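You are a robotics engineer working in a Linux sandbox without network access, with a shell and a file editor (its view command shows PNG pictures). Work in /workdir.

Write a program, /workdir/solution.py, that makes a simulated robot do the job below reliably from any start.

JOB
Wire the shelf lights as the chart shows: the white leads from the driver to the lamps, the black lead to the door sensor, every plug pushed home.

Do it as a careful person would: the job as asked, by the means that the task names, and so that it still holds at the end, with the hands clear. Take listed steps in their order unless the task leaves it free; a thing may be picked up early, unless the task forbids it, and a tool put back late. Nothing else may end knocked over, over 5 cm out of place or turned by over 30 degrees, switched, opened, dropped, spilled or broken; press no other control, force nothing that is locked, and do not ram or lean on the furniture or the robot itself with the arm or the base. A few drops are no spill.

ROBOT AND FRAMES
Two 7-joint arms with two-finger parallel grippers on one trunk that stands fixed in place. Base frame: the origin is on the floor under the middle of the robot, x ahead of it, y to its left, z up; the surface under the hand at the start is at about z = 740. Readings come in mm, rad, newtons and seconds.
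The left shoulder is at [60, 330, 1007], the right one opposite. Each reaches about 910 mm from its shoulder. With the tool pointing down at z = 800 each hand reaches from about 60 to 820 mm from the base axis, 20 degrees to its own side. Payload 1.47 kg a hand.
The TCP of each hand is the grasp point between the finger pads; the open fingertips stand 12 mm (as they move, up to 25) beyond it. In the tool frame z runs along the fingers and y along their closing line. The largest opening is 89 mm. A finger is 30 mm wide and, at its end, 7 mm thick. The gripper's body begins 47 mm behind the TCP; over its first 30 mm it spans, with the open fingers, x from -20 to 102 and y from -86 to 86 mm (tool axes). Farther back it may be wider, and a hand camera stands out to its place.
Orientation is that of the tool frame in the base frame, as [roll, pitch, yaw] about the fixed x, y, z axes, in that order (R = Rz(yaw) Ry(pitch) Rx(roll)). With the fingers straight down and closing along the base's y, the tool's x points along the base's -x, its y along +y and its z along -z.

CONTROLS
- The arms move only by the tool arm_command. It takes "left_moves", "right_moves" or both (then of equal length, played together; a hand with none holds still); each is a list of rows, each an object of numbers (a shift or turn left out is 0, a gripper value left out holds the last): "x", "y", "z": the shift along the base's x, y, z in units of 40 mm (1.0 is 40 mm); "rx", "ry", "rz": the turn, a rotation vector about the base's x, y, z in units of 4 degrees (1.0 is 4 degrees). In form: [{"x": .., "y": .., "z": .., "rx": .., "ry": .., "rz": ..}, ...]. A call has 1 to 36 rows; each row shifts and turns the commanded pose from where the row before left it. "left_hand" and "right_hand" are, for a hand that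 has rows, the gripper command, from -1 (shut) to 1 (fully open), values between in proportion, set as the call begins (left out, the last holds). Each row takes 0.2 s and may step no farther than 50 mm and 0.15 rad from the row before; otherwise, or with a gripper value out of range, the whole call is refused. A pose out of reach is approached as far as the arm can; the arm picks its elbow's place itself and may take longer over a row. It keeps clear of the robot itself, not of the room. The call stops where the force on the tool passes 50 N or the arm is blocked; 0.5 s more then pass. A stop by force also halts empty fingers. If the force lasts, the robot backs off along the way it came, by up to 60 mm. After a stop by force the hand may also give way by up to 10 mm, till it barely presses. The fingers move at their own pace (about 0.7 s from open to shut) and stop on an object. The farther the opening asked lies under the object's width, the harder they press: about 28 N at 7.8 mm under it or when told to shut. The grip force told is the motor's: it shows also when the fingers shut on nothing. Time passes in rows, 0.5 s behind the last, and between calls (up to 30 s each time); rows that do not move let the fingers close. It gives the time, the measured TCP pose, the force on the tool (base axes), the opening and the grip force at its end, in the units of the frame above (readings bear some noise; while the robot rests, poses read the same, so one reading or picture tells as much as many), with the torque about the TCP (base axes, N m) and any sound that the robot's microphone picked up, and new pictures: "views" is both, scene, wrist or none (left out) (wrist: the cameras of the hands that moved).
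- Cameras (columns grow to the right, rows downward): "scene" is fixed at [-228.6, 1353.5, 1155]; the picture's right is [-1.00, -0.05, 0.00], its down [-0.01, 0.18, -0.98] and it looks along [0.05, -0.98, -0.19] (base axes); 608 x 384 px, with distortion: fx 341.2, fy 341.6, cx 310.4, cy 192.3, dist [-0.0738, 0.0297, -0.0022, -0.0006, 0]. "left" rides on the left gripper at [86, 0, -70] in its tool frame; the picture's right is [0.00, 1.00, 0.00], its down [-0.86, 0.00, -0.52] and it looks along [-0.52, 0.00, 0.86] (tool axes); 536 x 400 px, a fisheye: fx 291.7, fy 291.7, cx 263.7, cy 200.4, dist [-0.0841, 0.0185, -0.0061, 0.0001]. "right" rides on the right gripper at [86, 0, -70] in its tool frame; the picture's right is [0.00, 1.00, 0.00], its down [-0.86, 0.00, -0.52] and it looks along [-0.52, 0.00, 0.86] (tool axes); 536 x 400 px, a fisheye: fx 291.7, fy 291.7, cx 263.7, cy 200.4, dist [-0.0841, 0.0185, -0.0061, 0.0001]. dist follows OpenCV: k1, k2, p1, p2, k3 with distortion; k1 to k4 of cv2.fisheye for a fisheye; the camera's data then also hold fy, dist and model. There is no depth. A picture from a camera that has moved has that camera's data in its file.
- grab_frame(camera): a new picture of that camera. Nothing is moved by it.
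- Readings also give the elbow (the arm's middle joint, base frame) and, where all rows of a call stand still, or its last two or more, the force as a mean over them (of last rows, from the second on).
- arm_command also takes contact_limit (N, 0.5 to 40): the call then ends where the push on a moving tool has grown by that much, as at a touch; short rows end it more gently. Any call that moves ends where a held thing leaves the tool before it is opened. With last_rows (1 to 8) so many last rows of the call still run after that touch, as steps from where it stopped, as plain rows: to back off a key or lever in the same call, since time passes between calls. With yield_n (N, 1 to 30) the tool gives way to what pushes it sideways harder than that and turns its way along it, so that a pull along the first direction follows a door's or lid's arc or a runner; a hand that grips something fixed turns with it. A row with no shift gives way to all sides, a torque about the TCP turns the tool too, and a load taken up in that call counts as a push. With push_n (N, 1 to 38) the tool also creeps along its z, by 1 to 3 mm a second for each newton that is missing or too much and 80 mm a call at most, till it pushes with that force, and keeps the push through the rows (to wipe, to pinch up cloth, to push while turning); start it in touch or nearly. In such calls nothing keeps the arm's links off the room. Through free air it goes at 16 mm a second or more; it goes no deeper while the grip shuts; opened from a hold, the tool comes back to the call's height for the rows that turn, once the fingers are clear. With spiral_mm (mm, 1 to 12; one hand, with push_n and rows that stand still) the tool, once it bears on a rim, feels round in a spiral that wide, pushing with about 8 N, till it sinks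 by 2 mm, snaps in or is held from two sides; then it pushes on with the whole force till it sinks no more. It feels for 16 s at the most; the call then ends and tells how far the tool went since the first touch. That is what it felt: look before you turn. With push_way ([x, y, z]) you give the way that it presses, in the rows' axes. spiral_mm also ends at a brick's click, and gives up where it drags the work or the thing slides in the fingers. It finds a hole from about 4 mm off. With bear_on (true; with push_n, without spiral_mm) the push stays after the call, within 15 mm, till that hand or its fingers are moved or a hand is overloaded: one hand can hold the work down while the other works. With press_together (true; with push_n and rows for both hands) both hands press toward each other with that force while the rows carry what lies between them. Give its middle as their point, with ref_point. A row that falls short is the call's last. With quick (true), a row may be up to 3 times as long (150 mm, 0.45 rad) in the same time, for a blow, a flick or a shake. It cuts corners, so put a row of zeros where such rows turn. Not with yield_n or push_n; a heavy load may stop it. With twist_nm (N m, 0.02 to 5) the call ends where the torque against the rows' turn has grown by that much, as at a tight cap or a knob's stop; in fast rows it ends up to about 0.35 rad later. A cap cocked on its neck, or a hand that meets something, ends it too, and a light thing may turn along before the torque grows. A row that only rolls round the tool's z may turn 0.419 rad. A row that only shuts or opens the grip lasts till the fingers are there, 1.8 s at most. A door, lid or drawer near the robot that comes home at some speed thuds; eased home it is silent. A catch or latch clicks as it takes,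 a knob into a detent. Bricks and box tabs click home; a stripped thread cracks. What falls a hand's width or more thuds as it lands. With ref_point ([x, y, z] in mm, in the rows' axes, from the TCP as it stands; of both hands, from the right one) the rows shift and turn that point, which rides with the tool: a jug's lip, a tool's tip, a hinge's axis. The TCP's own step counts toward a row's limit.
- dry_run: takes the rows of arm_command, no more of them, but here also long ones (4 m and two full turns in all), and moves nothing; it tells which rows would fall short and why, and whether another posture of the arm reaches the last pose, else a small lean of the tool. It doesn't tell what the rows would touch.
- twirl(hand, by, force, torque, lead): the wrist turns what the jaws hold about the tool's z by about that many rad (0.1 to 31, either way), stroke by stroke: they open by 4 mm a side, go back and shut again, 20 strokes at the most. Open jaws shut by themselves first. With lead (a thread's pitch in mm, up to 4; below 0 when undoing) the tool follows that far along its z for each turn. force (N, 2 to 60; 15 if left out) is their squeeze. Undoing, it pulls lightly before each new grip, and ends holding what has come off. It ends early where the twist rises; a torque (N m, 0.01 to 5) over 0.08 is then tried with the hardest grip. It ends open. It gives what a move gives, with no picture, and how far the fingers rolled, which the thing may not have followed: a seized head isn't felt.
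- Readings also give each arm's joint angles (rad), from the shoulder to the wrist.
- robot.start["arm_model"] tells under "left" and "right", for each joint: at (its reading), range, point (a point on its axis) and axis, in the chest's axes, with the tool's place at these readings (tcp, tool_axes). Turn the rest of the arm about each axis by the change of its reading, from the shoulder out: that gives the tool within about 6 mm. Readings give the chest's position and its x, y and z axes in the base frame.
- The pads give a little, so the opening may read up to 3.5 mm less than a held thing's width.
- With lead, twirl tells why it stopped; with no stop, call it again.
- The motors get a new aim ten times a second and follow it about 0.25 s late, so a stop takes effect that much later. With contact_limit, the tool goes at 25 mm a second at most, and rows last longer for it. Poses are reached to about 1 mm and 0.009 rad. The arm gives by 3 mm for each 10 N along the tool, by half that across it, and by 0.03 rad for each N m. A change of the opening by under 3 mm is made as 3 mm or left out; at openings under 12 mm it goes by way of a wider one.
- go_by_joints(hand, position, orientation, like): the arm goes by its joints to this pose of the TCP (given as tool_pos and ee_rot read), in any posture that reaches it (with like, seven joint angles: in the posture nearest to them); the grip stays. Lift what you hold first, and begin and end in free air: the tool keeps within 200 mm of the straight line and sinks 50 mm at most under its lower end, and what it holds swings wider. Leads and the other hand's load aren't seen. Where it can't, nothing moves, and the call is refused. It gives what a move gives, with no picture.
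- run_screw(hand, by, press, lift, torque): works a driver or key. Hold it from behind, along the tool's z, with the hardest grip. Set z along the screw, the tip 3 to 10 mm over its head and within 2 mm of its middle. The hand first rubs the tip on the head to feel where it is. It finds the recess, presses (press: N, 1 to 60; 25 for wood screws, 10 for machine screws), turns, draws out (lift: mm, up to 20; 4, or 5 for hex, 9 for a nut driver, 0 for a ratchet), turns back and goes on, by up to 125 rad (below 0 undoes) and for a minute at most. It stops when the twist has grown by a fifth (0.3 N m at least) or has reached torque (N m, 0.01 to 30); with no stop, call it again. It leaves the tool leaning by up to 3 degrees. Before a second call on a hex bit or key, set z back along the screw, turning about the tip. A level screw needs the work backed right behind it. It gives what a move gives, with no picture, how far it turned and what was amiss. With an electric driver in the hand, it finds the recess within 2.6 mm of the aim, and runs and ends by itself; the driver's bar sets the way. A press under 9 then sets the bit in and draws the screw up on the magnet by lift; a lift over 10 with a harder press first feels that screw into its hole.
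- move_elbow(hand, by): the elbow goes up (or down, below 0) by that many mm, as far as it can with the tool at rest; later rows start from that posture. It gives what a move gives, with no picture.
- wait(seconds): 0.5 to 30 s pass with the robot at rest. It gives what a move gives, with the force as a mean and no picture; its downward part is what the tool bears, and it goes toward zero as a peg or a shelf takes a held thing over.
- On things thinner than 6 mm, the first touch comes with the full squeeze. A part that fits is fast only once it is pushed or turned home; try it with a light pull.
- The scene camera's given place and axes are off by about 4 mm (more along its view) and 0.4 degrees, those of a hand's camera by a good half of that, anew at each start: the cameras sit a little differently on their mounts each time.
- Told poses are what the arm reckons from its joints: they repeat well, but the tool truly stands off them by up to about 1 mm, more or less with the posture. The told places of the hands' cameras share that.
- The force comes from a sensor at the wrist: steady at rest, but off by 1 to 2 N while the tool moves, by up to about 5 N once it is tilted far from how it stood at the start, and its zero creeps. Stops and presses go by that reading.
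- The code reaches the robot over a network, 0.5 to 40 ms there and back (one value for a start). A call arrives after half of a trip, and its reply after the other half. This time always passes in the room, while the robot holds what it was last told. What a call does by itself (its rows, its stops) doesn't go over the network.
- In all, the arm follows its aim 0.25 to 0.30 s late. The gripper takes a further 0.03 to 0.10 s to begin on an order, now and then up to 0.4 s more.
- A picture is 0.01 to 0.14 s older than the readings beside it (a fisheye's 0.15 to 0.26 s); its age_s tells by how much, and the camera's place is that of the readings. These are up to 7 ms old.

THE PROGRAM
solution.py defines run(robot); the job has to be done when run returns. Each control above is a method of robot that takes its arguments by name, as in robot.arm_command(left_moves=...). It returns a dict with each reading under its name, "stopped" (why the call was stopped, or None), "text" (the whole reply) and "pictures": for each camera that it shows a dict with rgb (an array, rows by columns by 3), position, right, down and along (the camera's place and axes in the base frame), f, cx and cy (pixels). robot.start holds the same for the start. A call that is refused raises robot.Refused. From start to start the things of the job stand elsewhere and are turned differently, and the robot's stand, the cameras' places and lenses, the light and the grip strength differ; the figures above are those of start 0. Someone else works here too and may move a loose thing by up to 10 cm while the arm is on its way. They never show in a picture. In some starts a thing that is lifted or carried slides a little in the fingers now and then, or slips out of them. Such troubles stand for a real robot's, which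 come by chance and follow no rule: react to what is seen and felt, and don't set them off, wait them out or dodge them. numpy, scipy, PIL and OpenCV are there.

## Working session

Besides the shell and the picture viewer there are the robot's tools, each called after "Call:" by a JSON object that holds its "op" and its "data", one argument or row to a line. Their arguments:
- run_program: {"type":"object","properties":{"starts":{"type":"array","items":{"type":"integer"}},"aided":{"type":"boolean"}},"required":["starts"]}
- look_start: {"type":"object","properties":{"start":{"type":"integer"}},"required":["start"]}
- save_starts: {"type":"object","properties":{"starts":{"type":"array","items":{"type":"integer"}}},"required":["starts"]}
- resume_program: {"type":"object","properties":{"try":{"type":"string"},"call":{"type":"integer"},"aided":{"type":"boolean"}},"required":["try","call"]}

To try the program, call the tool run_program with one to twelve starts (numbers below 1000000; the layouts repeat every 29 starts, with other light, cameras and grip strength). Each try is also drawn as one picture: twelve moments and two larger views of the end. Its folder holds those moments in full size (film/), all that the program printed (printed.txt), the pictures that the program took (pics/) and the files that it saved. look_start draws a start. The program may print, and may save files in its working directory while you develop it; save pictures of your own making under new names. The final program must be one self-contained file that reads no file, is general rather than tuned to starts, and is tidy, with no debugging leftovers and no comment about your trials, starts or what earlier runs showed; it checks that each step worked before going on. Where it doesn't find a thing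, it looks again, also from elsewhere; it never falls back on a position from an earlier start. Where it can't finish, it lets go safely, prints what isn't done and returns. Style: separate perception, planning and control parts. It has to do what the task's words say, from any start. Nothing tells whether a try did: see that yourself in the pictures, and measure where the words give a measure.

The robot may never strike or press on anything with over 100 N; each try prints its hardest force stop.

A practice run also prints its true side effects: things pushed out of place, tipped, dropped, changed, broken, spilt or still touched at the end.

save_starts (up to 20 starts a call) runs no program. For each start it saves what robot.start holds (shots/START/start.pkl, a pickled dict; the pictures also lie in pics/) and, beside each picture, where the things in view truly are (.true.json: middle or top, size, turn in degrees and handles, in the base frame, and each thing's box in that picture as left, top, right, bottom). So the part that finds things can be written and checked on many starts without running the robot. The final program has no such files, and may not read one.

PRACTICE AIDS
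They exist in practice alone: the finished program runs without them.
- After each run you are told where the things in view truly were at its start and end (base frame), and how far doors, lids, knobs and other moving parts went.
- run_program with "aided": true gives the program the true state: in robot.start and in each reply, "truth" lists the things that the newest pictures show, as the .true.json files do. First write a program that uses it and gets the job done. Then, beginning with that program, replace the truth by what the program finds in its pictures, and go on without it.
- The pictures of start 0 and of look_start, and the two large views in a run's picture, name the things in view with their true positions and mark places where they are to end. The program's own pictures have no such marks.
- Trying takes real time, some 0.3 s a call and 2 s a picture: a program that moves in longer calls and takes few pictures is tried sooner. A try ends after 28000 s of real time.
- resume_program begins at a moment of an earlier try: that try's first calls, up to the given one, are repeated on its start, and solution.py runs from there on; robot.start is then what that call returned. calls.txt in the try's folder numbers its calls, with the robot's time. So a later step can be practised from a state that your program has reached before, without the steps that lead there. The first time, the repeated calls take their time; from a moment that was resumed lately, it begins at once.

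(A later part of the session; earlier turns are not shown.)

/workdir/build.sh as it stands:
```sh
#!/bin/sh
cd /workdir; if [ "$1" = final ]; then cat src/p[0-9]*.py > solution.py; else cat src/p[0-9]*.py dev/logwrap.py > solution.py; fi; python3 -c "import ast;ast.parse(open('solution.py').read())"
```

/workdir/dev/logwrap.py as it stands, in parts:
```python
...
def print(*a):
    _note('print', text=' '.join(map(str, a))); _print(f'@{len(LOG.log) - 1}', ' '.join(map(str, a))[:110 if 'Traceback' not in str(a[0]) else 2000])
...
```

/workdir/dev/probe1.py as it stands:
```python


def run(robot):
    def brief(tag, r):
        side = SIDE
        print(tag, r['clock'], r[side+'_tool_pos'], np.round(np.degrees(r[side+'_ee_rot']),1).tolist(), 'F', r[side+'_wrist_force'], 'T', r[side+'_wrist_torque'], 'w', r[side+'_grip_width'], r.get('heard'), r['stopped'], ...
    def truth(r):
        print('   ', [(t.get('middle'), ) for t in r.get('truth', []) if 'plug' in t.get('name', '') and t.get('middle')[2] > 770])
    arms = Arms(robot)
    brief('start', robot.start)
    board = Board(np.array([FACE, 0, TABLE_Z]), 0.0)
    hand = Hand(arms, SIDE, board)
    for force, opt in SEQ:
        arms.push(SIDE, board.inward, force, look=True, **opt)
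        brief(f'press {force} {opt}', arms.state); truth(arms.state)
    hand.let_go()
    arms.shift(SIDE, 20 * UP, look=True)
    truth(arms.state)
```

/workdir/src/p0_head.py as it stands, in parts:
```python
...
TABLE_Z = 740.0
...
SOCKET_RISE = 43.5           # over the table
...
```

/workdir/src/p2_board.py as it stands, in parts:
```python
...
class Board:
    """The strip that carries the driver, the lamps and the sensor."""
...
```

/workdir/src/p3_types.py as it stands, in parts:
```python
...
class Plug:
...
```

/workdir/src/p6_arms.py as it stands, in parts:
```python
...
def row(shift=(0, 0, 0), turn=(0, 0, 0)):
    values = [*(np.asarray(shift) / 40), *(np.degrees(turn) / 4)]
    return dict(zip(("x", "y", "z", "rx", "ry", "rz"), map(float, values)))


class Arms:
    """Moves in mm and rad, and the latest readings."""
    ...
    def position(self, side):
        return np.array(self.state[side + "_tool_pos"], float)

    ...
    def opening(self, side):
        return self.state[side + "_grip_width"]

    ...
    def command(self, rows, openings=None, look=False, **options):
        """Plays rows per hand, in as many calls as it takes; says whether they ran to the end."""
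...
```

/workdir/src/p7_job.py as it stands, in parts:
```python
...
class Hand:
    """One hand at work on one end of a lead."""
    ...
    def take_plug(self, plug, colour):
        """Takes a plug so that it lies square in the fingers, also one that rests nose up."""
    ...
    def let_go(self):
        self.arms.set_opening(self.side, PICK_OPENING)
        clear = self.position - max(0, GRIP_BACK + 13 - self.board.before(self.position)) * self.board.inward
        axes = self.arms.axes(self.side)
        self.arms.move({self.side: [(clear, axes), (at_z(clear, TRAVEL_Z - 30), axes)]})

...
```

Call:
{"op": "resume_program", "data": {
  "try": "036_start1117",
  "call": 78,
  "aided": true
}}

```text
start 1117: the program crashed; ended at 189 s after 1 calls; force stops 0; side effects: lights lead2 b is still touched; picture: runs/038_start1117/film.png
truly, at the start (base frame, mm): white lead middle [289.0, -307.0, 743.0]; white lead plug middle [383.0, -211.0, 746.0], turned -71.0 degrees; white lead plug middle [423.0, -324.0, 746.0], turned -71.0 degrees; white lead middle [281.0, 153.0, 743.0]; white lead plug middle [406.0, 204.0, 746.0], turned -94.0 degrees; white lead plug middle [397.0, 84.0, 746.0], turned -94.0 degrees; white lead middle [256.0, -82.0, 743.0]; white lead plug middle [387.0, -51.0, 746.0], turned -103.0 degrees; white lead plug middle [360.0, -168.0, 746.0], turned -103.0 degrees; black lead middle [251.0, -444.0, 743.0]; black lead plug middle [377.0, -391.0, 746.0], turned -93.0 degrees; black lead plug middle [370.0, -511.0, 746.0], turned -93.0 degrees; wiring chart middle [743.0, -159.0, 873.0], turned -97.0 degrees
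truly, at the end (base frame, mm): white lead middle [353.0, -165.0, 751.0]; white lead plug middle [486.0, -75.0, 783.0], turned -90.0 degrees; white lead plug middle [425.0, -322.0, 747.0], turned -134.0 degrees; white lead middle [386.0, 18.0, 765.0]; white lead plug middle [486.0, 160.0, 783.0], turned -90.0 degrees; white lead plug middle [486.0, -125.0, 783.0], turned -90.0 degrees; white lead middle [372.0, -62.0, 760.0]; white lead plug middle [486.0, 40.0, 783.0], turned -91.0 degrees; white lead plug middle [479.0, -175.0, 783.0], turned -90.0 degrees; black lead middle [251.0, -444.0, 743.0]; black lead plug middle [377.0, -391.0, 746.0], turned -93.0 degrees; black lead plug middle [370.0, -511.0, 746.0], turned -93.0 degrees; wiring chart middle [743.0, -159.0, 873.0], turned -97.0 degrees
start 188.2 [470.7, -174.1, 802.0] [179.8, 0.0, -0.1] F [-0.5, 0.5, -0.3] T [-0.03, 0.03, 0.01] w 12.7 None stopped in row 6 (right hand): the force on the tool changed by as much as was asked; the commanded pose now lies on the row's line, as far along as the tool got {}
press 8 {} 189.4 [472.1, -174.2, 802.0] [179.7, 0.5, 0.0] F [-7.5, -0.1, 1.9] T [-0.03, 0.1, -0.01] w 12.7 None None {}
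Traceback (most recent call last):
  File "solution.py", line 1424, in run
    brief(f'press {force} {opt}', arms.state); truth(arms.state)
                                               ~~~~~^^^^^^^^^^^^
  File "solution.py", line 1417, in truth
    print('   ', [(t.get('middle'), ) for t in r.get('truth', []) if 'plug' in t.get('name', '') and t.get('middle')[2] > 770])
                                                                                                     ~~~~~~~~~~~~~~~^^^
TypeError: 'NoneType' object is not subscriptable
```

```bash
cd /workdir && sed -i "s/print('   ', .*/print('   ', [(t['centre'], t.get('tilt'), t.get('yaw')) for t in r.get('truth', []) if 'plug' in t['name'] and abs(t['centre'][1] - Y) < 10 and t['centre'][2] > 770])/" dev/probe1.py && cat src/p[0-9]*.py dev/probe1.py > solution.py; cat >> solution.py <<'E'
SIDE, FACE, Y = 'right', 500.0, -175
SEQ = [(8, {}), (22, dict(spiral_mm=5)), (22, {}), (22, {})]
E
```

```text
(no output)
```

Call:
{"op": "resume_program", "data": {
  "try": "036_start1117",
  "call": 78,
  "aided": true
}}

```text
start 1117: the program ran to its end; ended at 216 s after 8 calls; force stops 0; side effects: none; picture: runs/039_start1117/film.png
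truly, at the start (base frame, mm): white lead middle [289.0, -307.0, 743.0]; white lead plug middle [383.0, -211.0, 746.0], turned -71.0 degrees; white lead plug middle [423.0, -324.0, 746.0], turned -71.0 degrees; white lead middle [281.0, 153.0, 743.0]; white lead plug middle [406.0, 204.0, 746.0], turned -94.0 degrees; white lead plug middle [397.0, 84.0, 746.0], turned -94.0 degrees; white lead middle [256.0, -82.0, 743.0]; white lead plug middle [387.0, -51.0, 746.0], turned -103.0 degrees; white lead plug middle [360.0, -168.0, 746.0], turned -103.0 degrees; black lead middle [251.0, -444.0, 743.0]; black lead plug middle [377.0, -391.0, 746.0], turned -93.0 degrees; black lead plug middle [370.0, -511.0, 746.0], turned -93.0 degrees; wiring chart middle [743.0, -159.0, 873.0], turned -97.0 degrees
truly, at the end (base frame, mm): white lead middle [353.0, -165.0, 751.0]; white lead plug middle [486.0, -75.0, 783.0], turned -90.0 degrees; white lead plug middle [425.0, -322.0, 747.0], turned -134.0 degrees; white lead middle [386.0, 18.0, 765.0]; white lead plug middle [486.0, 160.0, 783.0], turned -90.0 degrees; white lead plug middle [486.0, -125.0, 783.0], turned -90.0 degrees; white lead middle [375.0, -63.0, 760.0]; white lead plug middle [486.0, 40.0, 783.0], turned -91.0 degrees; white lead plug middle [486.0, -175.0, 783.0], turned -90.0 degrees; black lead middle [251.0, -444.0, 743.0]; black lead plug middle [377.0, -391.0, 746.0], turned -93.0 degrees; black lead plug middle [370.0, -511.0, 746.0], turned -93.0 degrees; wiring chart middle [743.0, -159.0, 873.0], turned -97.0 degrees
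start 188.2 [470.7, -174.1, 802.0] [179.8, 0.0, -0.1] F [-0.5, 0.5, -0.3] T [-0.03, 0.03, 0.01] w 12.7 None stopped in row 6 (right hand): the force on the tool changed by as much as was asked; the commanded pose now lies on the row's line, as far along as the tool got {}
press 8 {} 189.4 [472.1, -174.2, 802.0] [179.7, 0.5, 0.0] F [-7.5, -0.1, 1.9] T [-0.03, 0.1, -0.01] w 12.7 None None {}
    [([479.0, -175.0, 783.0], 90, -90.0)]
press 22 {'spiral_mm': 5} 206.4 [475.5, -172.8, 802.3] [175.5, 1.0, -0.3] F [-13.7, -3.7, 0.7] T [-0.07, 0.19, -0.12] w 12.7 None None {'the right tool went since the first touch': [3.3, 1.6, 0.3]}
    [([482.0, -175.0, 784.0], 89, -91.0)]
press 22 {} 208.4 [479.7, -172.5, 802.1] [175.3, 1.4, -0.3] F [-22.4, -5.1, 4.8] T [-0.13, 0.22, -0.13] w 12.7 snap None {}
    [([486.0, -175.0, 783.0], 89, -91.0)]
press 22 {} 210.4 [479.9, -172.5, 801.9] [175.3, 1.4, -0.3] F [-22.9, -5.2, 5.1] T [-0.13, 0.2, -0.12] w 12.7 None None {}
    [([486.0, -175.0, 783.0], 89, -90.0)]
    [([486.0, -175.0, 783.0], 90, -90.0)]
```

```bash
cd /workdir && cat > solution.py <<'E'
def run(robot):
    r = robot.start
    for side in ('left', 'right'):
        print(side, r[side+'_tool_pos'], r[side+'_ee_rot'], 'F', r[side+'_wrist_force'], 'T', r[side+'_wrist_torque'], 'w', r[side+'_grip_width'])
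    print(r.get('heard'), r['stopped'], {k: v for k, v in r.items() if 'touch' in k})
E
```

```text
(no output)
```

Call:
{"op": "resume_program", "data": {
  "try": "036_start1117",
  "call": 80
}}

```text
start 1117: the program ran to its end; ended at 206 s after 0 calls; force stops 0; side effects: lights lead2 b is still touched; picture: runs/040_start1117/film.png
truly, at the start (base frame, mm): white lead middle [289.0, -307.0, 743.0]; white lead plug middle [383.0, -211.0, 746.0], turned -71.0 degrees; white lead plug middle [423.0, -324.0, 746.0], turned -71.0 degrees; white lead middle [281.0, 153.0, 743.0]; white lead plug middle [406.0, 204.0, 746.0], turned -94.0 degrees; white lead plug middle [397.0, 84.0, 746.0], turned -94.0 degrees; white lead middle [256.0, -82.0, 743.0]; white lead plug middle [387.0, -51.0, 746.0], turned -103.0 degrees; white lead plug middle [360.0, -168.0, 746.0], turned -103.0 degrees; black lead middle [251.0, -444.0, 743.0]; black lead plug middle [377.0, -391.0, 746.0], turned -93.0 degrees; black lead plug middle [370.0, -511.0, 746.0], turned -93.0 degrees; wiring chart middle [743.0, -159.0, 873.0], turned -97.0 degrees
truly, at the end (base frame, mm): white lead middle [353.0, -165.0, 751.0]; white lead plug middle [486.0, -75.0, 783.0], turned -90.0 degrees; white lead plug middle [425.0, -322.0, 747.0], turned -134.0 degrees; white lead middle [386.0, 18.0, 765.0]; white lead plug middle [486.0, 160.0, 783.0], turned -90.0 degrees; white lead plug middle [486.0, -125.0, 783.0], turned -90.0 degrees; white lead middle [373.0, -63.0, 760.0]; white lead plug middle [486.0, 40.0, 783.0], turned -91.0 degrees; white lead plug middle [482.0, -175.0, 784.0], turned -89.0 degrees; black lead middle [251.0, -444.0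, 743.0]; black lead plug middle [377.0, -391.0, 746.0], turned -93.0 degrees; black lead plug middle [370.0, -511.0, 746.0], turned -93.0 degrees; wiring chart middle [743.0, -159.0, 873.0], turned -97.0 degrees
left [299.4, 495.4, 1020.0] [-3.14, -0.002, 0.0] F [0.1, 0.1, -0.3] T [-0.02, 0.01, -0.01] w 88.3
right [475.5, -174.0, 803.0] [3.089, 0.019, 0.011] F [-4.9, 7.9, -12.2] T [0.17, 0.32, 0.19] w 12.7
None None {'the right tool went since the first touch': [3.4, 0.4, 1.0]}
```

Call:
{"op": "resume_program", "data": {
  "try": "036_start1117",
  "call": 81
}}

```text
start 1117: the program ran to its end; ended at 208 s after 0 calls; force stops 0; side effects: lights lead2 b is still touched; picture: runs/041_start1117/film.png
truly, at the start (base frame, mm): white lead middle [289.0, -307.0, 743.0]; white lead plug middle [383.0, -211.0, 746.0], turned -71.0 degrees; white lead plug middle [423.0, -324.0, 746.0], turned -71.0 degrees; white lead middle [281.0, 153.0, 743.0]; white lead plug middle [406.0, 204.0, 746.0], turned -94.0 degrees; white lead plug middle [397.0, 84.0, 746.0], turned -94.0 degrees; white lead middle [256.0, -82.0, 743.0]; white lead plug middle [387.0, -51.0, 746.0], turned -103.0 degrees; white lead plug middle [360.0, -168.0, 746.0], turned -103.0 degrees; black lead middle [251.0, -444.0, 743.0]; black lead plug middle [377.0, -391.0, 746.0], turned -93.0 degrees; black lead plug middle [370.0, -511.0, 746.0], turned -93.0 degrees; wiring chart middle [743.0, -159.0, 873.0], turned -97.0 degrees
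truly, at the end (base frame, mm): white lead middle [353.0, -165.0, 751.0]; white lead plug middle [486.0, -75.0, 783.0], turned -90.0 degrees; white lead plug middle [425.0, -322.0, 747.0], turned -134.0 degrees; white lead middle [386.0, 18.0, 765.0]; white lead plug middle [486.0, 160.0, 783.0], turned -90.0 degrees; white lead plug middle [486.0, -125.0, 783.0], turned -90.0 degrees; white lead middle [375.0, -64.0, 761.0]; white lead plug middle [486.0, 40.0, 783.0], turned -91.0 degrees; white lead plug middle [486.0, -175.0, 784.0], turned -90.0 degrees; black lead middle [251.0, -444.0, 743.0]; black lead plug middle [377.0, -391.0, 746.0], turned -93.0 degrees; black lead plug middle [370.0, -511.0, 746.0], turned -93.0 degrees; wiring chart middle [743.0, -159.0, 873.0], turned -97.0 degrees
left [298.9, 495.3, 1020.2] [-3.14, -0.002, 0.0] F [-0.2, 0.2, -0.2] T [-0.04, -0.03, 0.0] w 88.3
right [479.8, -173.8, 803.4] [3.084, 0.031, 0.012] F [-22.3, 5.4, -2.1] T [0.15, 0.4, 0.09] w 12.7
snap None {}
```

Call:
{"op": "resume_program", "data": {
  "try": "036_start1117",
  "call": 131
}}

```text
start 1117: the program ran to its end; ended at 322 s after 0 calls; force stops 0; side effects: none; picture: runs/042_start1117/film.png
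truly, at the start (base frame, mm): white lead middle [289.0, -307.0, 743.0]; white lead plug middle [383.0, -211.0, 746.0], turned -71.0 degrees; white lead plug middle [423.0, -324.0, 746.0], turned -71.0 degrees; white lead middle [281.0, 153.0, 743.0]; white lead plug middle [406.0, 204.0, 746.0], turned -94.0 degrees; white lead plug middle [397.0, 84.0, 746.0], turned -94.0 degrees; white lead middle [256.0, -82.0, 743.0]; white lead plug middle [387.0, -51.0, 746.0], turned -103.0 degrees; white lead plug middle [360.0, -168.0, 746.0], turned -103.0 degrees; black lead middle [251.0, -444.0, 743.0]; black lead plug middle [377.0, -391.0, 746.0], turned -93.0 degrees; black lead plug middle [370.0, -511.0, 746.0], turned -93.0 degrees; wiring chart middle [743.0, -159.0, 873.0], turned -97.0 degrees
truly, at the end (base frame, mm): white lead middle [383.0, -205.0, 760.0]; white lead plug middle [486.0, -75.0, 783.0], turned -90.0 degrees; white lead plug middle [486.0, -340.0, 783.0], turned -90.0 degrees; white lead middle [386.0, 17.0, 765.0]; white lead plug middle [486.0, 160.0, 783.0], turned -90.0 degrees; white lead plug middle [486.0, -125.0, 783.0], turned -90.0 degrees; white lead middle [375.0, -65.0, 759.0]; white lead plug middle [486.0, 40.0, 783.0], turned -91.0 degrees; white lead plug middle [485.0, -175.0, 784.0], turned -90.0 degrees; black lead middle [378.0, -344.0, 760.0]; black lead plug middle [488.0, -225.0, 783.0], turned -90.0 degrees; black lead plug middle [488.0, -460.0, 783.0], turned -90.0 degrees; wiring chart middle [743.0, -159.0, 873.0], turned -97.0 degrees
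left [339.8, -59.7, 994.9] [-3.14, -0.204, 0.013] F [0.5, 0.1, -0.4] T [-0.02, 0.06, 0.0] w 88.3
right [340.9, -429.8, 993.8] [-3.14, -0.211, 0.0] F [0.3, -0.2, 1.0] T [0.03, 0.08, 0.01] w 88.3
None None {}
```

```bash
cd /workdir && cat > dev/probe2.py <<'E'


def run(robot):
    arms = Arms(robot)
    board = Board(np.array([FACE, 0, TABLE_Z]), 0.0)
    for SIDE, Y in PLUGS:
        hand = Hand(arms, SIDE, board)
        hand.take_plug(Plug(np.array([FACE, Y, TABLE_Z + SOCKET_RISE]), 0.0, 'x'), 'white')
        x0 = hand.position[0]
        out = f'{Y} w{arms.opening(SIDE)}: '
        for force in (3, 6, 9, 12, 16):
            arms.command({SIDE: [row()] * 3}, push_n=force, push_way=[-1.0, 0.0, 0.0], look=True)
            r = arms.state
            t = [t['centre'][0] for t in r.get('truth', []) if 'plug' in t['name'] and abs(t['centre'][1] - Y) < 10 and t['centre'][2] > 770]
            out += f"| {force}N dx{hand.position[0] - x0:.1f} F{r[SIDE + '_wrist_force'][0]} {t} {r.get('heard') or ''} "
            if r.get('heard') or hand.position[0] - x0 < -5: break
        print(out)
        hand.let_go()
E
cat src/p[0-9]*.py dev/probe2.py > solution.py; cat >> solution.py <<'E'
FACE = 500.0
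PLUGS = [('right', -175), ('right', -340)]
E
```

```text
(no output)
```

Call:
{"op": "resume_program", "data": {
  "try": "036_start1117",
  "call": 158,
  "aided": true
}}

```text
start 1117: the program ran to its end; ended at 430 s after 20 calls; force stops 0; side effects: none; picture: runs/043_start1117/film.png
truly, at the start (base frame, mm): white lead middle [289.0, -307.0, 743.0]; white lead plug middle [383.0, -211.0, 746.0], turned -71.0 degrees; white lead plug middle [423.0, -324.0, 746.0], turned -71.0 degrees; white lead middle [281.0, 153.0, 743.0]; white lead plug middle [406.0, 204.0, 746.0], turned -94.0 degrees; white lead plug middle [397.0, 84.0, 746.0], turned -94.0 degrees; white lead middle [256.0, -82.0, 743.0]; white lead plug middle [387.0, -51.0, 746.0], turned -103.0 degrees; white lead plug middle [360.0, -168.0, 746.0], turned -103.0 degrees; black lead middle [251.0, -444.0, 743.0]; black lead plug middle [377.0, -391.0, 746.0], turned -93.0 degrees; black lead plug middle [370.0, -511.0, 746.0], turned -93.0 degrees; wiring chart middle [743.0, -159.0, 873.0], turned -97.0 degrees
truly, at the end (base frame, mm): white lead middle [374.0, -183.0, 751.0]; white lead plug middle [486.0, -75.0, 783.0], turned -90.0 degrees; white lead plug middle [473.0, -331.0, 747.0], turned -127.0 degrees; white lead middle [386.0, 18.0, 763.0]; white lead plug middle [486.0, 160.0, 782.0], turned -90.0 degrees; white lead plug middle [486.0, -125.0, 783.0], turned -90.0 degrees; white lead middle [372.0, -64.0, 750.0]; white lead plug middle [486.0, 40.0, 783.0], turned -90.0 degrees; black lead middle [378.0, -343.0, 760.0]; black lead plug middle [488.0, -225.0, 783.0], turned -90.0 degrees; black lead plug middle [488.0, -460.0, 783.0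], turned -90.0 degrees; wiring chart middle [743.0, -159.0, 873.0], turned -97.0 degrees
-175 w12.7: | 3N dx0.0 F3.0 [485.0]  | 6N dx-0.1 F7.2 [485.0]  | 9N dx-0.2 F9.1 [485.0]  | 12N dx-2.5 F9.0 [483.0]  | 16N dx-13.6 F0.4 [472.0] pop 
-340 w12.7: | 3N dx-0.1 F5.0 [486.0]  | 6N dx-0.2 F7.3 [486.0]  | 9N dx-1.2 F9.1 [485.0]  | 12N dx-3.0 F9.1 [483.0]  | 16N dx-14.1 F0.3 [472.0] pop
```

```bash
cd /workdir && cat src/p[0-9]*.py dev/probe2.py > solution.py; cat >> solution.py <<'E'
FACE = 550.0
PLUGS = [('left', 360), ('left', 240)]
E
```

```text
(no output)
```

Call:
{"op": "resume_program", "data": {
  "try": "036_start1119",
  "call": 137,
  "aided": true
}}

```text
start 1119: the program ran to its end; ended at 341 s after 20 calls; force stops 0; side effects: none; picture: runs/044_start1119/film.png
truly, at the start (base frame, mm): white lead middle [326.0, -43.0, 743.0]; white lead plug middle [456.0, -31.0, 746.0], turned -111.0 degrees; white lead plug middle [423.0, -141.0, 746.0], turned -112.0 degrees; white lead middle [303.0, 395.0, 743.0]; white lead plug middle [438.0, 405.0, 746.0], turned -112.0 degrees; white lead plug middle [392.0, 294.0, 746.0], turned -112.0 degrees; white lead middle [301.0, 67.0, 743.0]; white lead plug middle [408.0, 159.0, 746.0], turned -70.0 degrees; white lead plug middle [424.0, 49.0, 746.0], turned -69.0 degrees; black lead middle [303.0, -250.0, 743.0]; black lead plug middle [433.0, -208.0, 746.0], turned -98.0 degrees; black lead plug middle [417.0, -327.0, 746.0], turned -98.0 degrees; wiring chart middle [772.0, -15.0, 873.0], turned -89.0 degrees
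truly, at the end (base frame, mm): white lead middle [433.0, -7.0, 760.0]; white lead plug middle [536.0, 125.0, 783.0], turned -90.0 degrees; white lead plug middle [536.0, -140.0, 783.0], turned -90.0 degrees; white lead middle [425.0, 188.0, 753.0]; white lead plug middle [520.0, 346.0, 747.0], turned -49.0 degrees; white lead plug middle [536.0, 75.0, 783.0], turned -90.0 degrees; white lead middle [419.0, 127.0, 751.0]; white lead plug middle [522.0, 259.0, 747.0], turned -63.0 degrees; white lead plug middle [536.0, 25.0, 783.0], turned -90.0 degrees; black lead middle [428.0, -143.0, 760.0]; black lead plug middle [538.0, -25.0, 783.0], turned -90.0 degrees; black lead plug middle [538.0, -260.0, 783.0], turned -90.0 degrees; wiring chart middle [772.0, -15.0, 873.0], turned -89.0 degrees
360 w12.7: | 3N dx-0.1 F6.3 [535.0]  | 6N dx-0.1 F6.4 [535.0]  | 9N dx-0.2 F8.6 [535.0]  | 12N dx-4.1 F8.7 [532.0]  | 16N dx-17.2 F-0.2 [518.0] pop 
240 w12.7: | 3N dx0.0 F4.9 [536.0]  | 6N dx-0.1 F7.2 [536.0]  | 9N dx-0.5 F8.8 [535.0]  | 12N dx-3.7 F9.0 [532.0]  | 16N dx-14.9 F-0.3 [521.0] pop
```

```bash
cd /workdir && ./build.sh final && cmp solution.py dev/final_036.py && echo same
```

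```text
same
```

Call:
{"op": "run_program", "data": {
  "starts": [2031,2035,2038,2040,2041,2043,2048,2049,2050,2051,2052,2053]
}}

```text
start 2031: the program ran to its end; ended at 314 s after 138 calls; force stops 0; side effects: none; picture: runs/045_start2031/film.png
truly, at the start (base frame, mm): white lead middle [315.0, -99.0, 743.0]; white lead plug middle [426.0, -22.0, 746.0], turned -82.0 degrees; white lead plug middle [443.0, -141.0, 746.0], turned -82.0 degrees; white lead middle [270.0, 178.0, 742.0]; white lead plug middle [381.0, 255.0, 746.0], turned -82.0 degrees; white lead plug middle [397.0, 137.0, 746.0], turned -81.0 degrees; white lead middle [345.0, 143.0, 743.0]; white lead plug middle [477.0, 172.0, 746.0], turned -104.0 degrees; white lead plug middle [447.0, 55.0, 746.0], turned -104.0 degrees; black lead middle [359.0, -296.0, 743.0]; black lead plug middle [470.0, -217.0, 746.0], turned -80.0 degrees; black lead plug middle [490.0, -335.0, 746.0], turned -80.0 degrees
truly, at the end (base frame, mm): white lead middle [433.0, -56.0, 760.0]; white lead plug middle [536.0, 75.0, 783.0], turned -90.0 degrees; white lead plug middle [536.0, -190.0, 783.0], turned -90.0 degrees; white lead middle [425.0, 81.0, 760.0]; white lead plug middle [536.0, 190.0, 783.0], turned -90.0 degrees; white lead plug middle [536.0, -25.0, 783.0], turned -90.0 degrees; white lead middle [438.0, 167.0, 759.0]; white lead plug middle [536.0, 310.0, 783.0], turned -90.0 degrees; white lead plug middle [536.0, 25.0, 783.0], turned -90.0 degrees; black lead middle [428.0, -191.0, 760.0]; black lead plug middle [538.0, -75.0, 783.0], turned -90.0 degrees; black lead plug middle [538.0, -310.0, 783.0], turned -90.0 degrees
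All leads are wired as the chart shows, and every plug is home.

start 2035: the program ran to its end; ended at 288 s after 128 calls; force stops 0; side effects: none; picture: runs/045_start2035/film.png
truly, at the start (base frame, mm): white lead middle [322.0, -205.0, 743.0]; white lead plug middle [426.0, -119.0, 746.0], turned -77.0 degrees; white lead plug middle [453.0, -236.0, 746.0], turned -77.0 degrees; white lead middle [317.0, 211.0, 743.0]; white lead plug middle [415.0, 306.0, 746.0], turned -70.0 degrees; white lead plug middle [448.0, 193.0, 746.0], turned -73.0 degrees; white lead middle [297.0, 71.0, 742.0]; white lead plug middle [422.0, 85.0, 746.0], turned -111.0 degrees; white lead plug middle [397.0, -28.0, 746.0], turned -115.0 degrees; black lead middle [377.0, -364.0, 743.0]; black lead plug middle [498.0, -301.0, 746.0], turned -88.0 degrees; black lead plug middle [501.0, -421.0, 746.0], turned -88.0 degrees; wiring chart middle [789.0, -117.0, 873.0], turned -92.0 degrees
truly, at the end (base frame, mm): white lead middle [433.0, -107.0, 760.0]; white lead plug middle [536.0, 25.0, 783.0], turned -90.0 degrees; white lead plug middle [536.0, -240.0, 783.0], turned -90.0 degrees; white lead middle [436.0, 118.0, 765.0]; white lead plug middle [536.0, 260.0, 783.0], turned -90.0 degrees; white lead plug middle [536.0, -25.0, 783.0], turned -90.0 degrees; white lead middle [425.0, 35.0, 759.0]; white lead plug middle [536.0, 140.0, 783.0], turned -90.0 degrees; white lead plug middle [536.0, -75.0, 783.0], turned -90.0 degrees; black lead middle [428.0, -241.0, 760.0]; black lead plug middle [538.0, -125.0, 783.0], turned -90.0 degrees; black lead plug middle [538.0, -360.0, 783.0], turned -90.0 degrees
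All leads are wired as the chart shows, and every plug is home.

start 2038: the program ran to its end; ended at 309 s after 138 calls; force stops 0; side effects: none; picture: runs/045_start2038/film.png
truly, at the start (base frame, mm): white lead middle [281.0, -103.0, 743.0]; white lead plug middle [401.0, -41.0, 746.0], turned -88.0 degrees; white lead plug middle [403.0, -160.0, 746.0], turned -89.0 degrees; white lead middle [368.0, 170.0, 743.0]; white lead plug middle [495.0, 215.0, 746.0], turned -97.0 degrees; white lead plug middle [481.0, 96.0, 746.0], turned -97.0 degrees; white lead middle [335.0, -54.0, 743.0]; white lead plug middle [433.0, 37.0, 746.0], turned -74.0 degrees; white lead plug middle [468.0, -78.0, 746.0], turned -74.0 degrees; black lead middle [327.0, -297.0, 743.0]; black lead plug middle [450.0, -239.0, 746.0], turned -91.0 degrees; black lead plug middle [449.0, -359.0, 746.0], turned -91.0 degrees; wiring chart middle [785.0, -63.0, 873.0], turned -92.0 degrees
truly, at the end (base frame, mm): white lead middle [432.0, -157.0, 763.0]; white lead plug middle [536.0, -25.0, 783.0], turned -90.0 degrees; white lead plug middle [536.0, -290.0, 783.0], turned -90.0 degrees; white lead middle [436.0, 66.0, 764.0]; white lead plug middle [536.0, 210.0, 783.0], turned -90.0 degrees; white lead plug middle [536.0, -75.0, 783.0], turned -90.0 degrees; white lead middle [425.0, -22.0, 759.0]; white lead plug middle [536.0, 90.0, 783.0], turned -90.0 degrees; white lead plug middle [536.0, -125.0, 783.0], turned -90.0 degrees; black lead middle [428.0, -291.0, 759.0]; black lead plug middle [538.0, -175.0, 783.0], turned -90.0 degrees; black lead plug middle [538.0, -410.0, 783.0], turned -90.0 degrees; wiring chart middle [785.0, -63.0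, 873.0], turned -92.0 degrees
All leads are wired as the chart shows, and every plug is home.

start 2040: the program ran to its end; ended at 313 s after 137 calls; force stops 0; side effects: none; picture: runs/045_start2040/film.png
truly, at the start (base frame, mm): white lead middle [404.0, -72.0, 743.0]; white lead plug middle [539.0, -75.0, 746.0], turned -118.0 degrees; white lead plug middle [483.0, -181.0, 746.0], turned -118.0 degrees; white lead middle [406.0, 283.0, 743.0]; white lead plug middle [491.0, 388.0, 746.0], turned -65.0 degrees; white lead plug middle [541.0, 279.0, 746.0], turned -65.0 degrees; white lead middle [361.0, -8.0, 743.0]; white lead plug middle [489.0, 35.0, 746.0], turned -98.0 degrees; white lead plug middle [472.0, -84.0, 746.0], turned -99.0 degrees; black lead middle [311.0, -216.0, 741.0]; black lead plug middle [415.0, -127.0, 747.0], turned -77.0 degrees; black lead plug middle [445.0, -244.0, 746.0], turned -76.0 degrees
truly, at the end (base frame, mm): white lead middle [483.0, -58.0, 760.0]; white lead plug middle [586.0, 75.0, 783.0], turned -90.0 degrees; white lead plug middle [586.0, -190.0, 783.0], turned -90.0 degrees; white lead middle [486.0, 166.0, 764.0]; white lead plug middle [586.0, 310.0, 783.0], turned -90.0 degrees; white lead plug middle [586.0, 25.0, 783.0], turned -90.0 degrees; white lead middle [475.0, 84.0, 759.0]; white lead plug middle [586.0, 190.0, 783.0], turned -90.0 degrees; white lead plug middle [586.0, -25.0, 783.0], turned -90.0 degrees; black lead middle [478.0, -192.0, 760.0]; black lead plug middle [588.0, -75.0, 783.0], turned -90.0 degrees; black lead plug middle [588.0, -310.0, 783.0], turned -90.0 degrees
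All leads are wired as the chart shows, and every plug is home.

start 2041: the program ran to its end; ended at 334 s after 146 calls; force stops 0; side effects: none; picture: runs/045_start2041/film.png
truly, at the start (base frame, mm): white lead middle [275.0, -215.0, 743.0]; white lead plug middle [346.0, -100.0, 746.0], turned -58.0 degrees; white lead plug middle [409.0, -202.0, 746.0], turned -58.0 degrees; white lead middle [316.0, 253.0, 743.0]; white lead plug middle [451.0, 262.0, 746.0], turned -112.0 degrees; white lead plug middle [405.0, 152.0, 746.0], turned -112.0 degrees; white lead middle [296.0, -89.0, 743.0]; white lead plug middle [408.0, -14.0, 746.0], turned -83.0 degrees; white lead plug middle [423.0, -133.0, 746.0], turned -82.0 degrees; black lead middle [248.0, -299.0, 744.0]; black lead plug middle [384.0, -306.0, 747.0], turned -119.0 degrees; black lead plug middle [327.0, -411.0, 746.0], turned -117.0 degrees; wiring chart middle [761.0, 57.0, 873.0], turned -85.0 degrees
truly, at the end (base frame, mm): white lead middle [375.0, 34.0, 759.0]; white lead plug middle [486.0, 140.0, 783.0], turned -90.0 degrees; white lead plug middle [486.0, -75.0, 783.0], turned -90.0 degrees; white lead middle [388.0, 118.0, 761.0]; white lead plug middle [486.0, 260.0, 783.0], turned -90.0 degrees; white lead plug middle [486.0, -25.0, 783.0], turned -90.0 degrees; white lead middle [383.0, -108.0, 760.0]; white lead plug middle [486.0, 25.0, 783.0], turned -90.0 degrees; white lead plug middle [486.0, -240.0, 783.0], turned -90.0 degrees; black lead middle [377.0, -243.0, 760.0]; black lead plug middle [488.0, -125.0, 782.0], turned -90.0 degrees; black lead plug middle [488.0, -360.0, 783.0], turned -90.0 degrees; wiring chart middle [761.0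, 57.0, 873.0], turned -85.0 degrees
All leads are wired as the chart shows, and every plug is home.

start 2043: the program ran to its end; ended at 332 s after 140 calls; force stops 0; side effects: none; picture: runs/045_start2043/film.png
truly, at the start (base frame, mm): white lead middle [268.0, -78.0, 743.0]; white lead plug middle [358.0, 23.0, 746.0], turned -68.0 degrees; white lead plug middle [403.0, -89.0, 746.0], turned -68.0 degrees; white lead middle [300.0, 327.0, 743.0]; white lead plug middle [434.0, 309.0, 746.0], turned -124.0 degrees; white lead plug middle [367.0, 209.0, 746.0], turned -124.0 degrees; white lead middle [323.0, 34.0, 743.0]; white lead plug middle [436.0, 108.0, 746.0], turned -83.0 degrees; white lead plug middle [450.0, -11.0, 746.0], turned -83.0 degrees; black lead middle [313.0, -266.0, 743.0]; black lead plug middle [429.0, -193.0, 746.0], turned -84.0 degrees; black lead plug middle [442.0, -312.0, 746.0], turned -84.0 degrees; wiring chart middle [732.0, -69.0, 873.0], turned -84.0 degrees
truly, at the end (base frame, mm): white lead middle [383.0, -108.0, 760.0]; white lead plug middle [486.0, 25.0, 783.0], turned -90.0 degrees; white lead plug middle [486.0, -240.0, 782.0], turned -90.0 degrees; white lead middle [386.0, 117.0, 763.0]; white lead plug middle [486.0, 260.0, 782.0], turned -90.0 degrees; white lead plug middle [486.0, -25.0, 783.0], turned -90.0 degrees; white lead middle [375.0, 31.0, 759.0]; white lead plug middle [486.0, 140.0, 783.0], turned -90.0 degrees; white lead plug middle [486.0, -75.0, 782.0], turned -90.0 degrees; black lead middle [378.0, -241.0, 759.0]; black lead plug middle [488.0, -125.0, 783.0], turned -89.0 degrees; black lead plug middle [488.0, -360.0, 783.0], turned -90.0 degrees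; wiring chart middle [732.0, -69.0, 873.0], turned -84.0 degrees
All leads are wired as the chart shows, and every plug is home.

start 2048: the program ran to its end; ended at 286 s after 128 calls; force stops 0; side effects: none; picture: runs/045_start2048/film.png
truly, at the start (base frame, mm): white lead middle [328.0, -157.0, 743.0]; white lead plug middle [442.0, -84.0, 746.0], turned -84.0 degrees; white lead plug middle [454.0, -204.0, 746.0], turned -84.0 degrees; white lead middle [282.0, 164.0, 742.0]; white lead plug middle [380.0, 256.0, 746.0], turned -73.0 degrees; white lead plug middle [414.0, 142.0, 746.0], turned -73.0 degrees; white lead middle [363.0, -2.0, 743.0]; white lead plug middle [476.0, 72.0, 746.0], turned -83.0 degrees; white lead plug middle [490.0, -47.0, 746.0], turned -83.0 degrees; black lead middle [359.0, -380.0, 743.0]; black lead plug middle [430.0, -263.0, 746.0], turned -57.0 degrees; black lead plug middle [495.0, -364.0, 746.0], turned -57.0 degrees
truly, at the end (base frame, mm): white lead middle [433.0, -105.0, 761.0]; white lead plug middle [536.0, 25.0, 783.0], turned -90.0 degrees; white lead plug middle [536.0, -240.0, 783.0], turned -90.0 degrees; white lead middle [436.0, 118.0, 765.0]; white lead plug middle [536.0, 260.0, 783.0], turned -90.0 degrees; white lead plug middle [536.0, -25.0, 783.0], turned -90.0 degrees; white lead middle [425.0, 30.0, 759.0]; white lead plug middle [536.0, 140.0, 783.0], turned -90.0 degrees; white lead plug middle [536.0, -75.0, 783.0], turned -90.0 degrees; black lead middle [428.0, -242.0, 760.0]; black lead plug middle [538.0, -125.0, 783.0], turned -90.0 degrees; black lead plug middle [538.0, -360.0, 783.0], turned -90.0 degrees
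All leads are wired as the chart shows, and every plug is home.

start 2049: the program ran to its end; ended at 311 s after 138 calls; force stops 0; side effects: none; picture: runs/045_start2049/film.png
truly, at the start (base frame, mm): white lead middle [317.0, 9.0, 743.0]; white lead plug middle [451.0, 18.0, 746.0], turned -113.0 degrees; white lead plug middle [405.0, -93.0, 746.0], turned -113.0 degrees; white lead middle [361.0, 252.0, 743.0]; white lead plug middle [436.0, 364.0, 746.0], turned -60.0 degrees; white lead plug middle [495.0, 259.0, 746.0], turned -60.0 degrees; white lead middle [341.0, 161.0, 744.0]; white lead plug middle [462.0, 216.0, 747.0], turned -91.0 degrees; white lead plug middle [462.0, 96.0, 746.0], turned -94.0 degrees; black lead middle [338.0, -217.0, 743.0]; black lead plug middle [473.0, -195.0, 746.0], turned -107.0 degrees; black lead plug middle [438.0, -310.0, 746.0], turned -107.0 degrees; wiring chart middle [797.0, 131.0, 873.0], turned -94.0 degrees
truly, at the end (base frame, mm): white lead middle [433.0, -6.0, 760.0]; white lead plug middle [536.0, 125.0, 783.0], turned -90.0 degrees; white lead plug middle [536.0, -140.0, 783.0], turned -90.0 degrees; white lead middle [436.0, 216.0, 764.0]; white lead plug middle [536.0, 360.0, 783.0], turned -90.0 degrees; white lead plug middle [536.0, 75.0, 783.0], turned -90.0 degrees; white lead middle [425.0, 129.0, 758.0]; white lead plug middle [536.0, 240.0, 783.0], turned -90.0 degrees; white lead plug middle [536.0, 25.0, 783.0], turned -90.0 degrees; black lead middle [428.0, -142.0, 760.0]; black lead plug middle [538.0, -25.0, 783.0], turned -90.0 degrees; black lead plug middle [538.0, -260.0, 783.0], turned -90.0 degrees; wiring chart middle [797.0, 131.0,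 873.0], turned -94.0 degrees
All leads are wired as the chart shows, and every plug is home.

start 2050: the program ran to its end; ended at 320 s after 138 calls; force stops 0; side effects: none; picture: runs/045_start2050/film.png
truly, at the start (base frame, mm): white lead middle [340.0, -244.0, 743.0]; white lead plug middle [420.0, -133.0, 746.0], turned -58.0 degrees; white lead plug middle [472.0, -238.0, 746.0], turned -64.0 degrees; white lead middle [283.0, 200.0, 742.0]; white lead plug middle [394.0, 275.0, 746.0], turned -82.0 degrees; white lead plug middle [410.0, 157.0, 746.0], turned -82.0 degrees; white lead middle [356.0, -3.0, 743.0]; white lead plug middle [482.0, 45.0, 746.0], turned -96.0 degrees; white lead plug middle [470.0, -75.0, 746.0], turned -96.0 degrees; black lead middle [302.0, -296.0, 743.0]; black lead plug middle [433.0, -323.0, 747.0], turned -129.0 degrees; black lead plug middle [364.0, -422.0, 746.0], turned -127.0 degrees
truly, at the end (base frame, mm): white lead middle [432.0, -157.0, 763.0]; white lead plug middle [536.0, -25.0, 783.0], turned -90.0 degrees; white lead plug middle [536.0, -290.0, 783.0], turned -90.0 degrees; white lead middle [436.0, 68.0, 765.0]; white lead plug middle [536.0, 210.0, 783.0], turned -90.0 degrees; white lead plug middle [536.0, -75.0, 783.0], turned -90.0 degrees; white lead middle [425.0, -19.0, 759.0]; white lead plug middle [536.0, 90.0, 783.0], turned -90.0 degrees; white lead plug middle [536.0, -125.0, 783.0], turned -90.0 degrees; black lead middle [428.0, -290.0, 759.0]; black lead plug middle [538.0, -175.0, 783.0], turned -90.0 degrees; black lead plug middle [538.0, -410.0, 783.0], turned -90.0 degrees; wiring chart middle [780.0, -65.0, 873.0], turned -91.0 degrees
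All leads are wired as the chart shows, and every plug is home.

start 2051: the program ran to its end; ended at 304 s after 131 calls; force stops 0; side effects: none; picture: runs/045_start2051/film.png
truly, at the start (base frame, mm): white lead middle [345.0, -60.0, 743.0]; white lead plug middle [478.0, -40.0, 746.0], turned -108.0 degrees; white lead plug middle [441.0, -154.0, 746.0], turned -108.0 degrees; white lead middle [302.0, 285.0, 743.0]; white lead plug middle [437.0, 312.0, 746.0], turned -106.0 degrees; white lead plug middle [392.0, 178.0, 746.0], turned -113.0 degrees; white lead middle [348.0, 181.0, 743.0]; white lead plug middle [480.0, 177.0, 746.0], turned -115.0 degrees; white lead plug middle [441.0, 106.0, 746.0], turned -96.0 degrees; black lead middle [330.0, -314.0, 743.0]; black lead plug middle [462.0, -277.0, 746.0], turned -100.0 degrees; black lead plug middle [441.0, -395.0, 746.0], turned -100.0 degrees
truly, at the end (base frame, mm): white lead middle [433.0, -58.0, 759.0]; white lead plug middle [536.0, 75.0, 783.0], turned -90.0 degrees; white lead plug middle [536.0, -190.0, 783.0], turned -90.0 degrees; white lead middle [438.0, 167.0, 761.0]; white lead plug middle [536.0, 310.0, 783.0], turned -90.0 degrees; white lead plug middle [536.0, 25.0, 783.0], turned -90.0 degrees; white lead middle [425.0, 84.0, 760.0]; white lead plug middle [536.0, 190.0, 783.0], turned -90.0 degrees; white lead plug middle [536.0, -25.0, 783.0], turned -90.0 degrees; black lead middle [428.0, -192.0, 760.0]; black lead plug middle [538.0, -75.0, 783.0], turned -90.0 degrees; black lead plug middle [538.0, -310.0, 783.0], turned -90.0 degrees
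All leads are wired as the chart shows, and every plug is home.

start 2052: the program ran to its end; ended at 339 s after 148 calls; force stops 0; side effects: none; picture: runs/045_start2052/film.png
truly, at the start (base frame, mm): white lead middle [347.0, -162.0, 743.0]; white lead plug middle [431.0, -57.0, 746.0], turned -65.0 degrees; white lead plug middle [482.0, -166.0, 746.0], turned -65.0 degrees; white lead middle [309.0, 199.0, 743.0]; white lead plug middle [423.0, 290.0, 746.0], turned -76.0 degrees; white lead plug middle [426.0, 171.0, 747.0], turned -66.0 degrees; white lead middle [330.0, 75.0, 744.0]; white lead plug middle [462.0, 106.0, 746.0], turned -98.0 degrees; white lead plug middle [433.0, -9.0, 746.0], turned -105.0 degrees; black lead middle [332.0, -340.0, 743.0]; black lead plug middle [439.0, -255.0, 746.0], turned -78.0 degrees; black lead plug middle [465.0, -372.0, 746.0], turned -78.0 degrees
truly, at the end (base frame, mm): white lead middle [433.0, -107.0, 759.0]; white lead plug middle [536.0, 25.0, 783.0], turned -90.0 degrees; white lead plug middle [536.0, -240.0, 783.0], turned -90.0 degrees; white lead middle [438.0, 116.0, 760.0]; white lead plug middle [536.0, 260.0, 783.0], turned -90.0 degrees; white lead plug middle [536.0, -25.0, 783.0], turned -90.0 degrees; white lead middle [425.0, 32.0, 760.0]; white lead plug middle [536.0, 140.0, 783.0], turned -90.0 degrees; white lead plug middle [536.0, -75.0, 783.0], turned -90.0 degrees; black lead middle [428.0, -241.0, 760.0]; black lead plug middle [538.0, -125.0, 783.0], turned -90.0 degrees; black lead plug middle [538.0, -360.0, 783.0], turned -90.0 degrees; wiring chart middle [788.0, 22.0, 873.0], turned -83.0 degrees
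All leads are wired as the chart shows, and every plug is home.

start 2053: the program ran to its end; ended at 370 s after 156 calls; force stops 0; side effects: none; picture: runs/045_start2053/film.png
truly, at the start (base frame, mm): white lead middle [243.0, -78.0, 742.0]; white lead plug middle [343.0, 11.0, 746.0], turned -74.0 degrees; white lead plug middle [375.0, -104.0, 746.0], turned -74.0 degrees; white lead middle [307.0, 312.0, 743.0]; white lead plug middle [441.0, 312.0, 746.0], turned -116.0 degrees; white lead plug middle [389.0, 205.0, 746.0], turned -116.0 degrees; white lead middle [321.0, -7.0, 744.0]; white lead plug middle [426.0, 80.0, 746.0], turned -78.0 degrees; white lead plug middle [452.0, -38.0, 746.0], turned -78.0 degrees; black lead middle [308.0, -196.0, 743.0]; black lead plug middle [440.0, -158.0, 746.0], turned -100.0 degrees; black lead plug middle [419.0, -276.0, 746.0], turned -100.0 degrees; wiring chart middle [746.0, 3.0, 873.0], turned -86.0 degrees
truly, at the end (base frame, mm): white lead middle [386.0, 63.0, 762.0]; white lead plug middle [486.0, 190.0, 783.0], turned -90.0 degrees; white lead plug middle [486.0, -25.0, 783.0], turned -90.0 degrees; white lead middle [388.0, 168.0, 760.0]; white lead plug middle [486.0, 310.0, 783.0], turned -90.0 degrees; white lead plug middle [486.0, 25.0, 783.0], turned -90.0 degrees; white lead middle [387.0, -47.0, 760.0]; white lead plug middle [486.0, 75.0, 783.0], turned -90.0 degrees; white lead plug middle [486.0, -190.0, 783.0], turned -90.0 degrees; black lead middle [378.0, -190.0, 760.0]; black lead plug middle [488.0, -75.0, 783.0], turned -90.0 degrees; black lead plug middle [488.0, -310.0, 783.0], turned -90.0 degrees; wiring chart middle [746.0, 3.0, 873.0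], turned -86.0 degrees
All leads are wired as the chart shows, and every plug is home.
```

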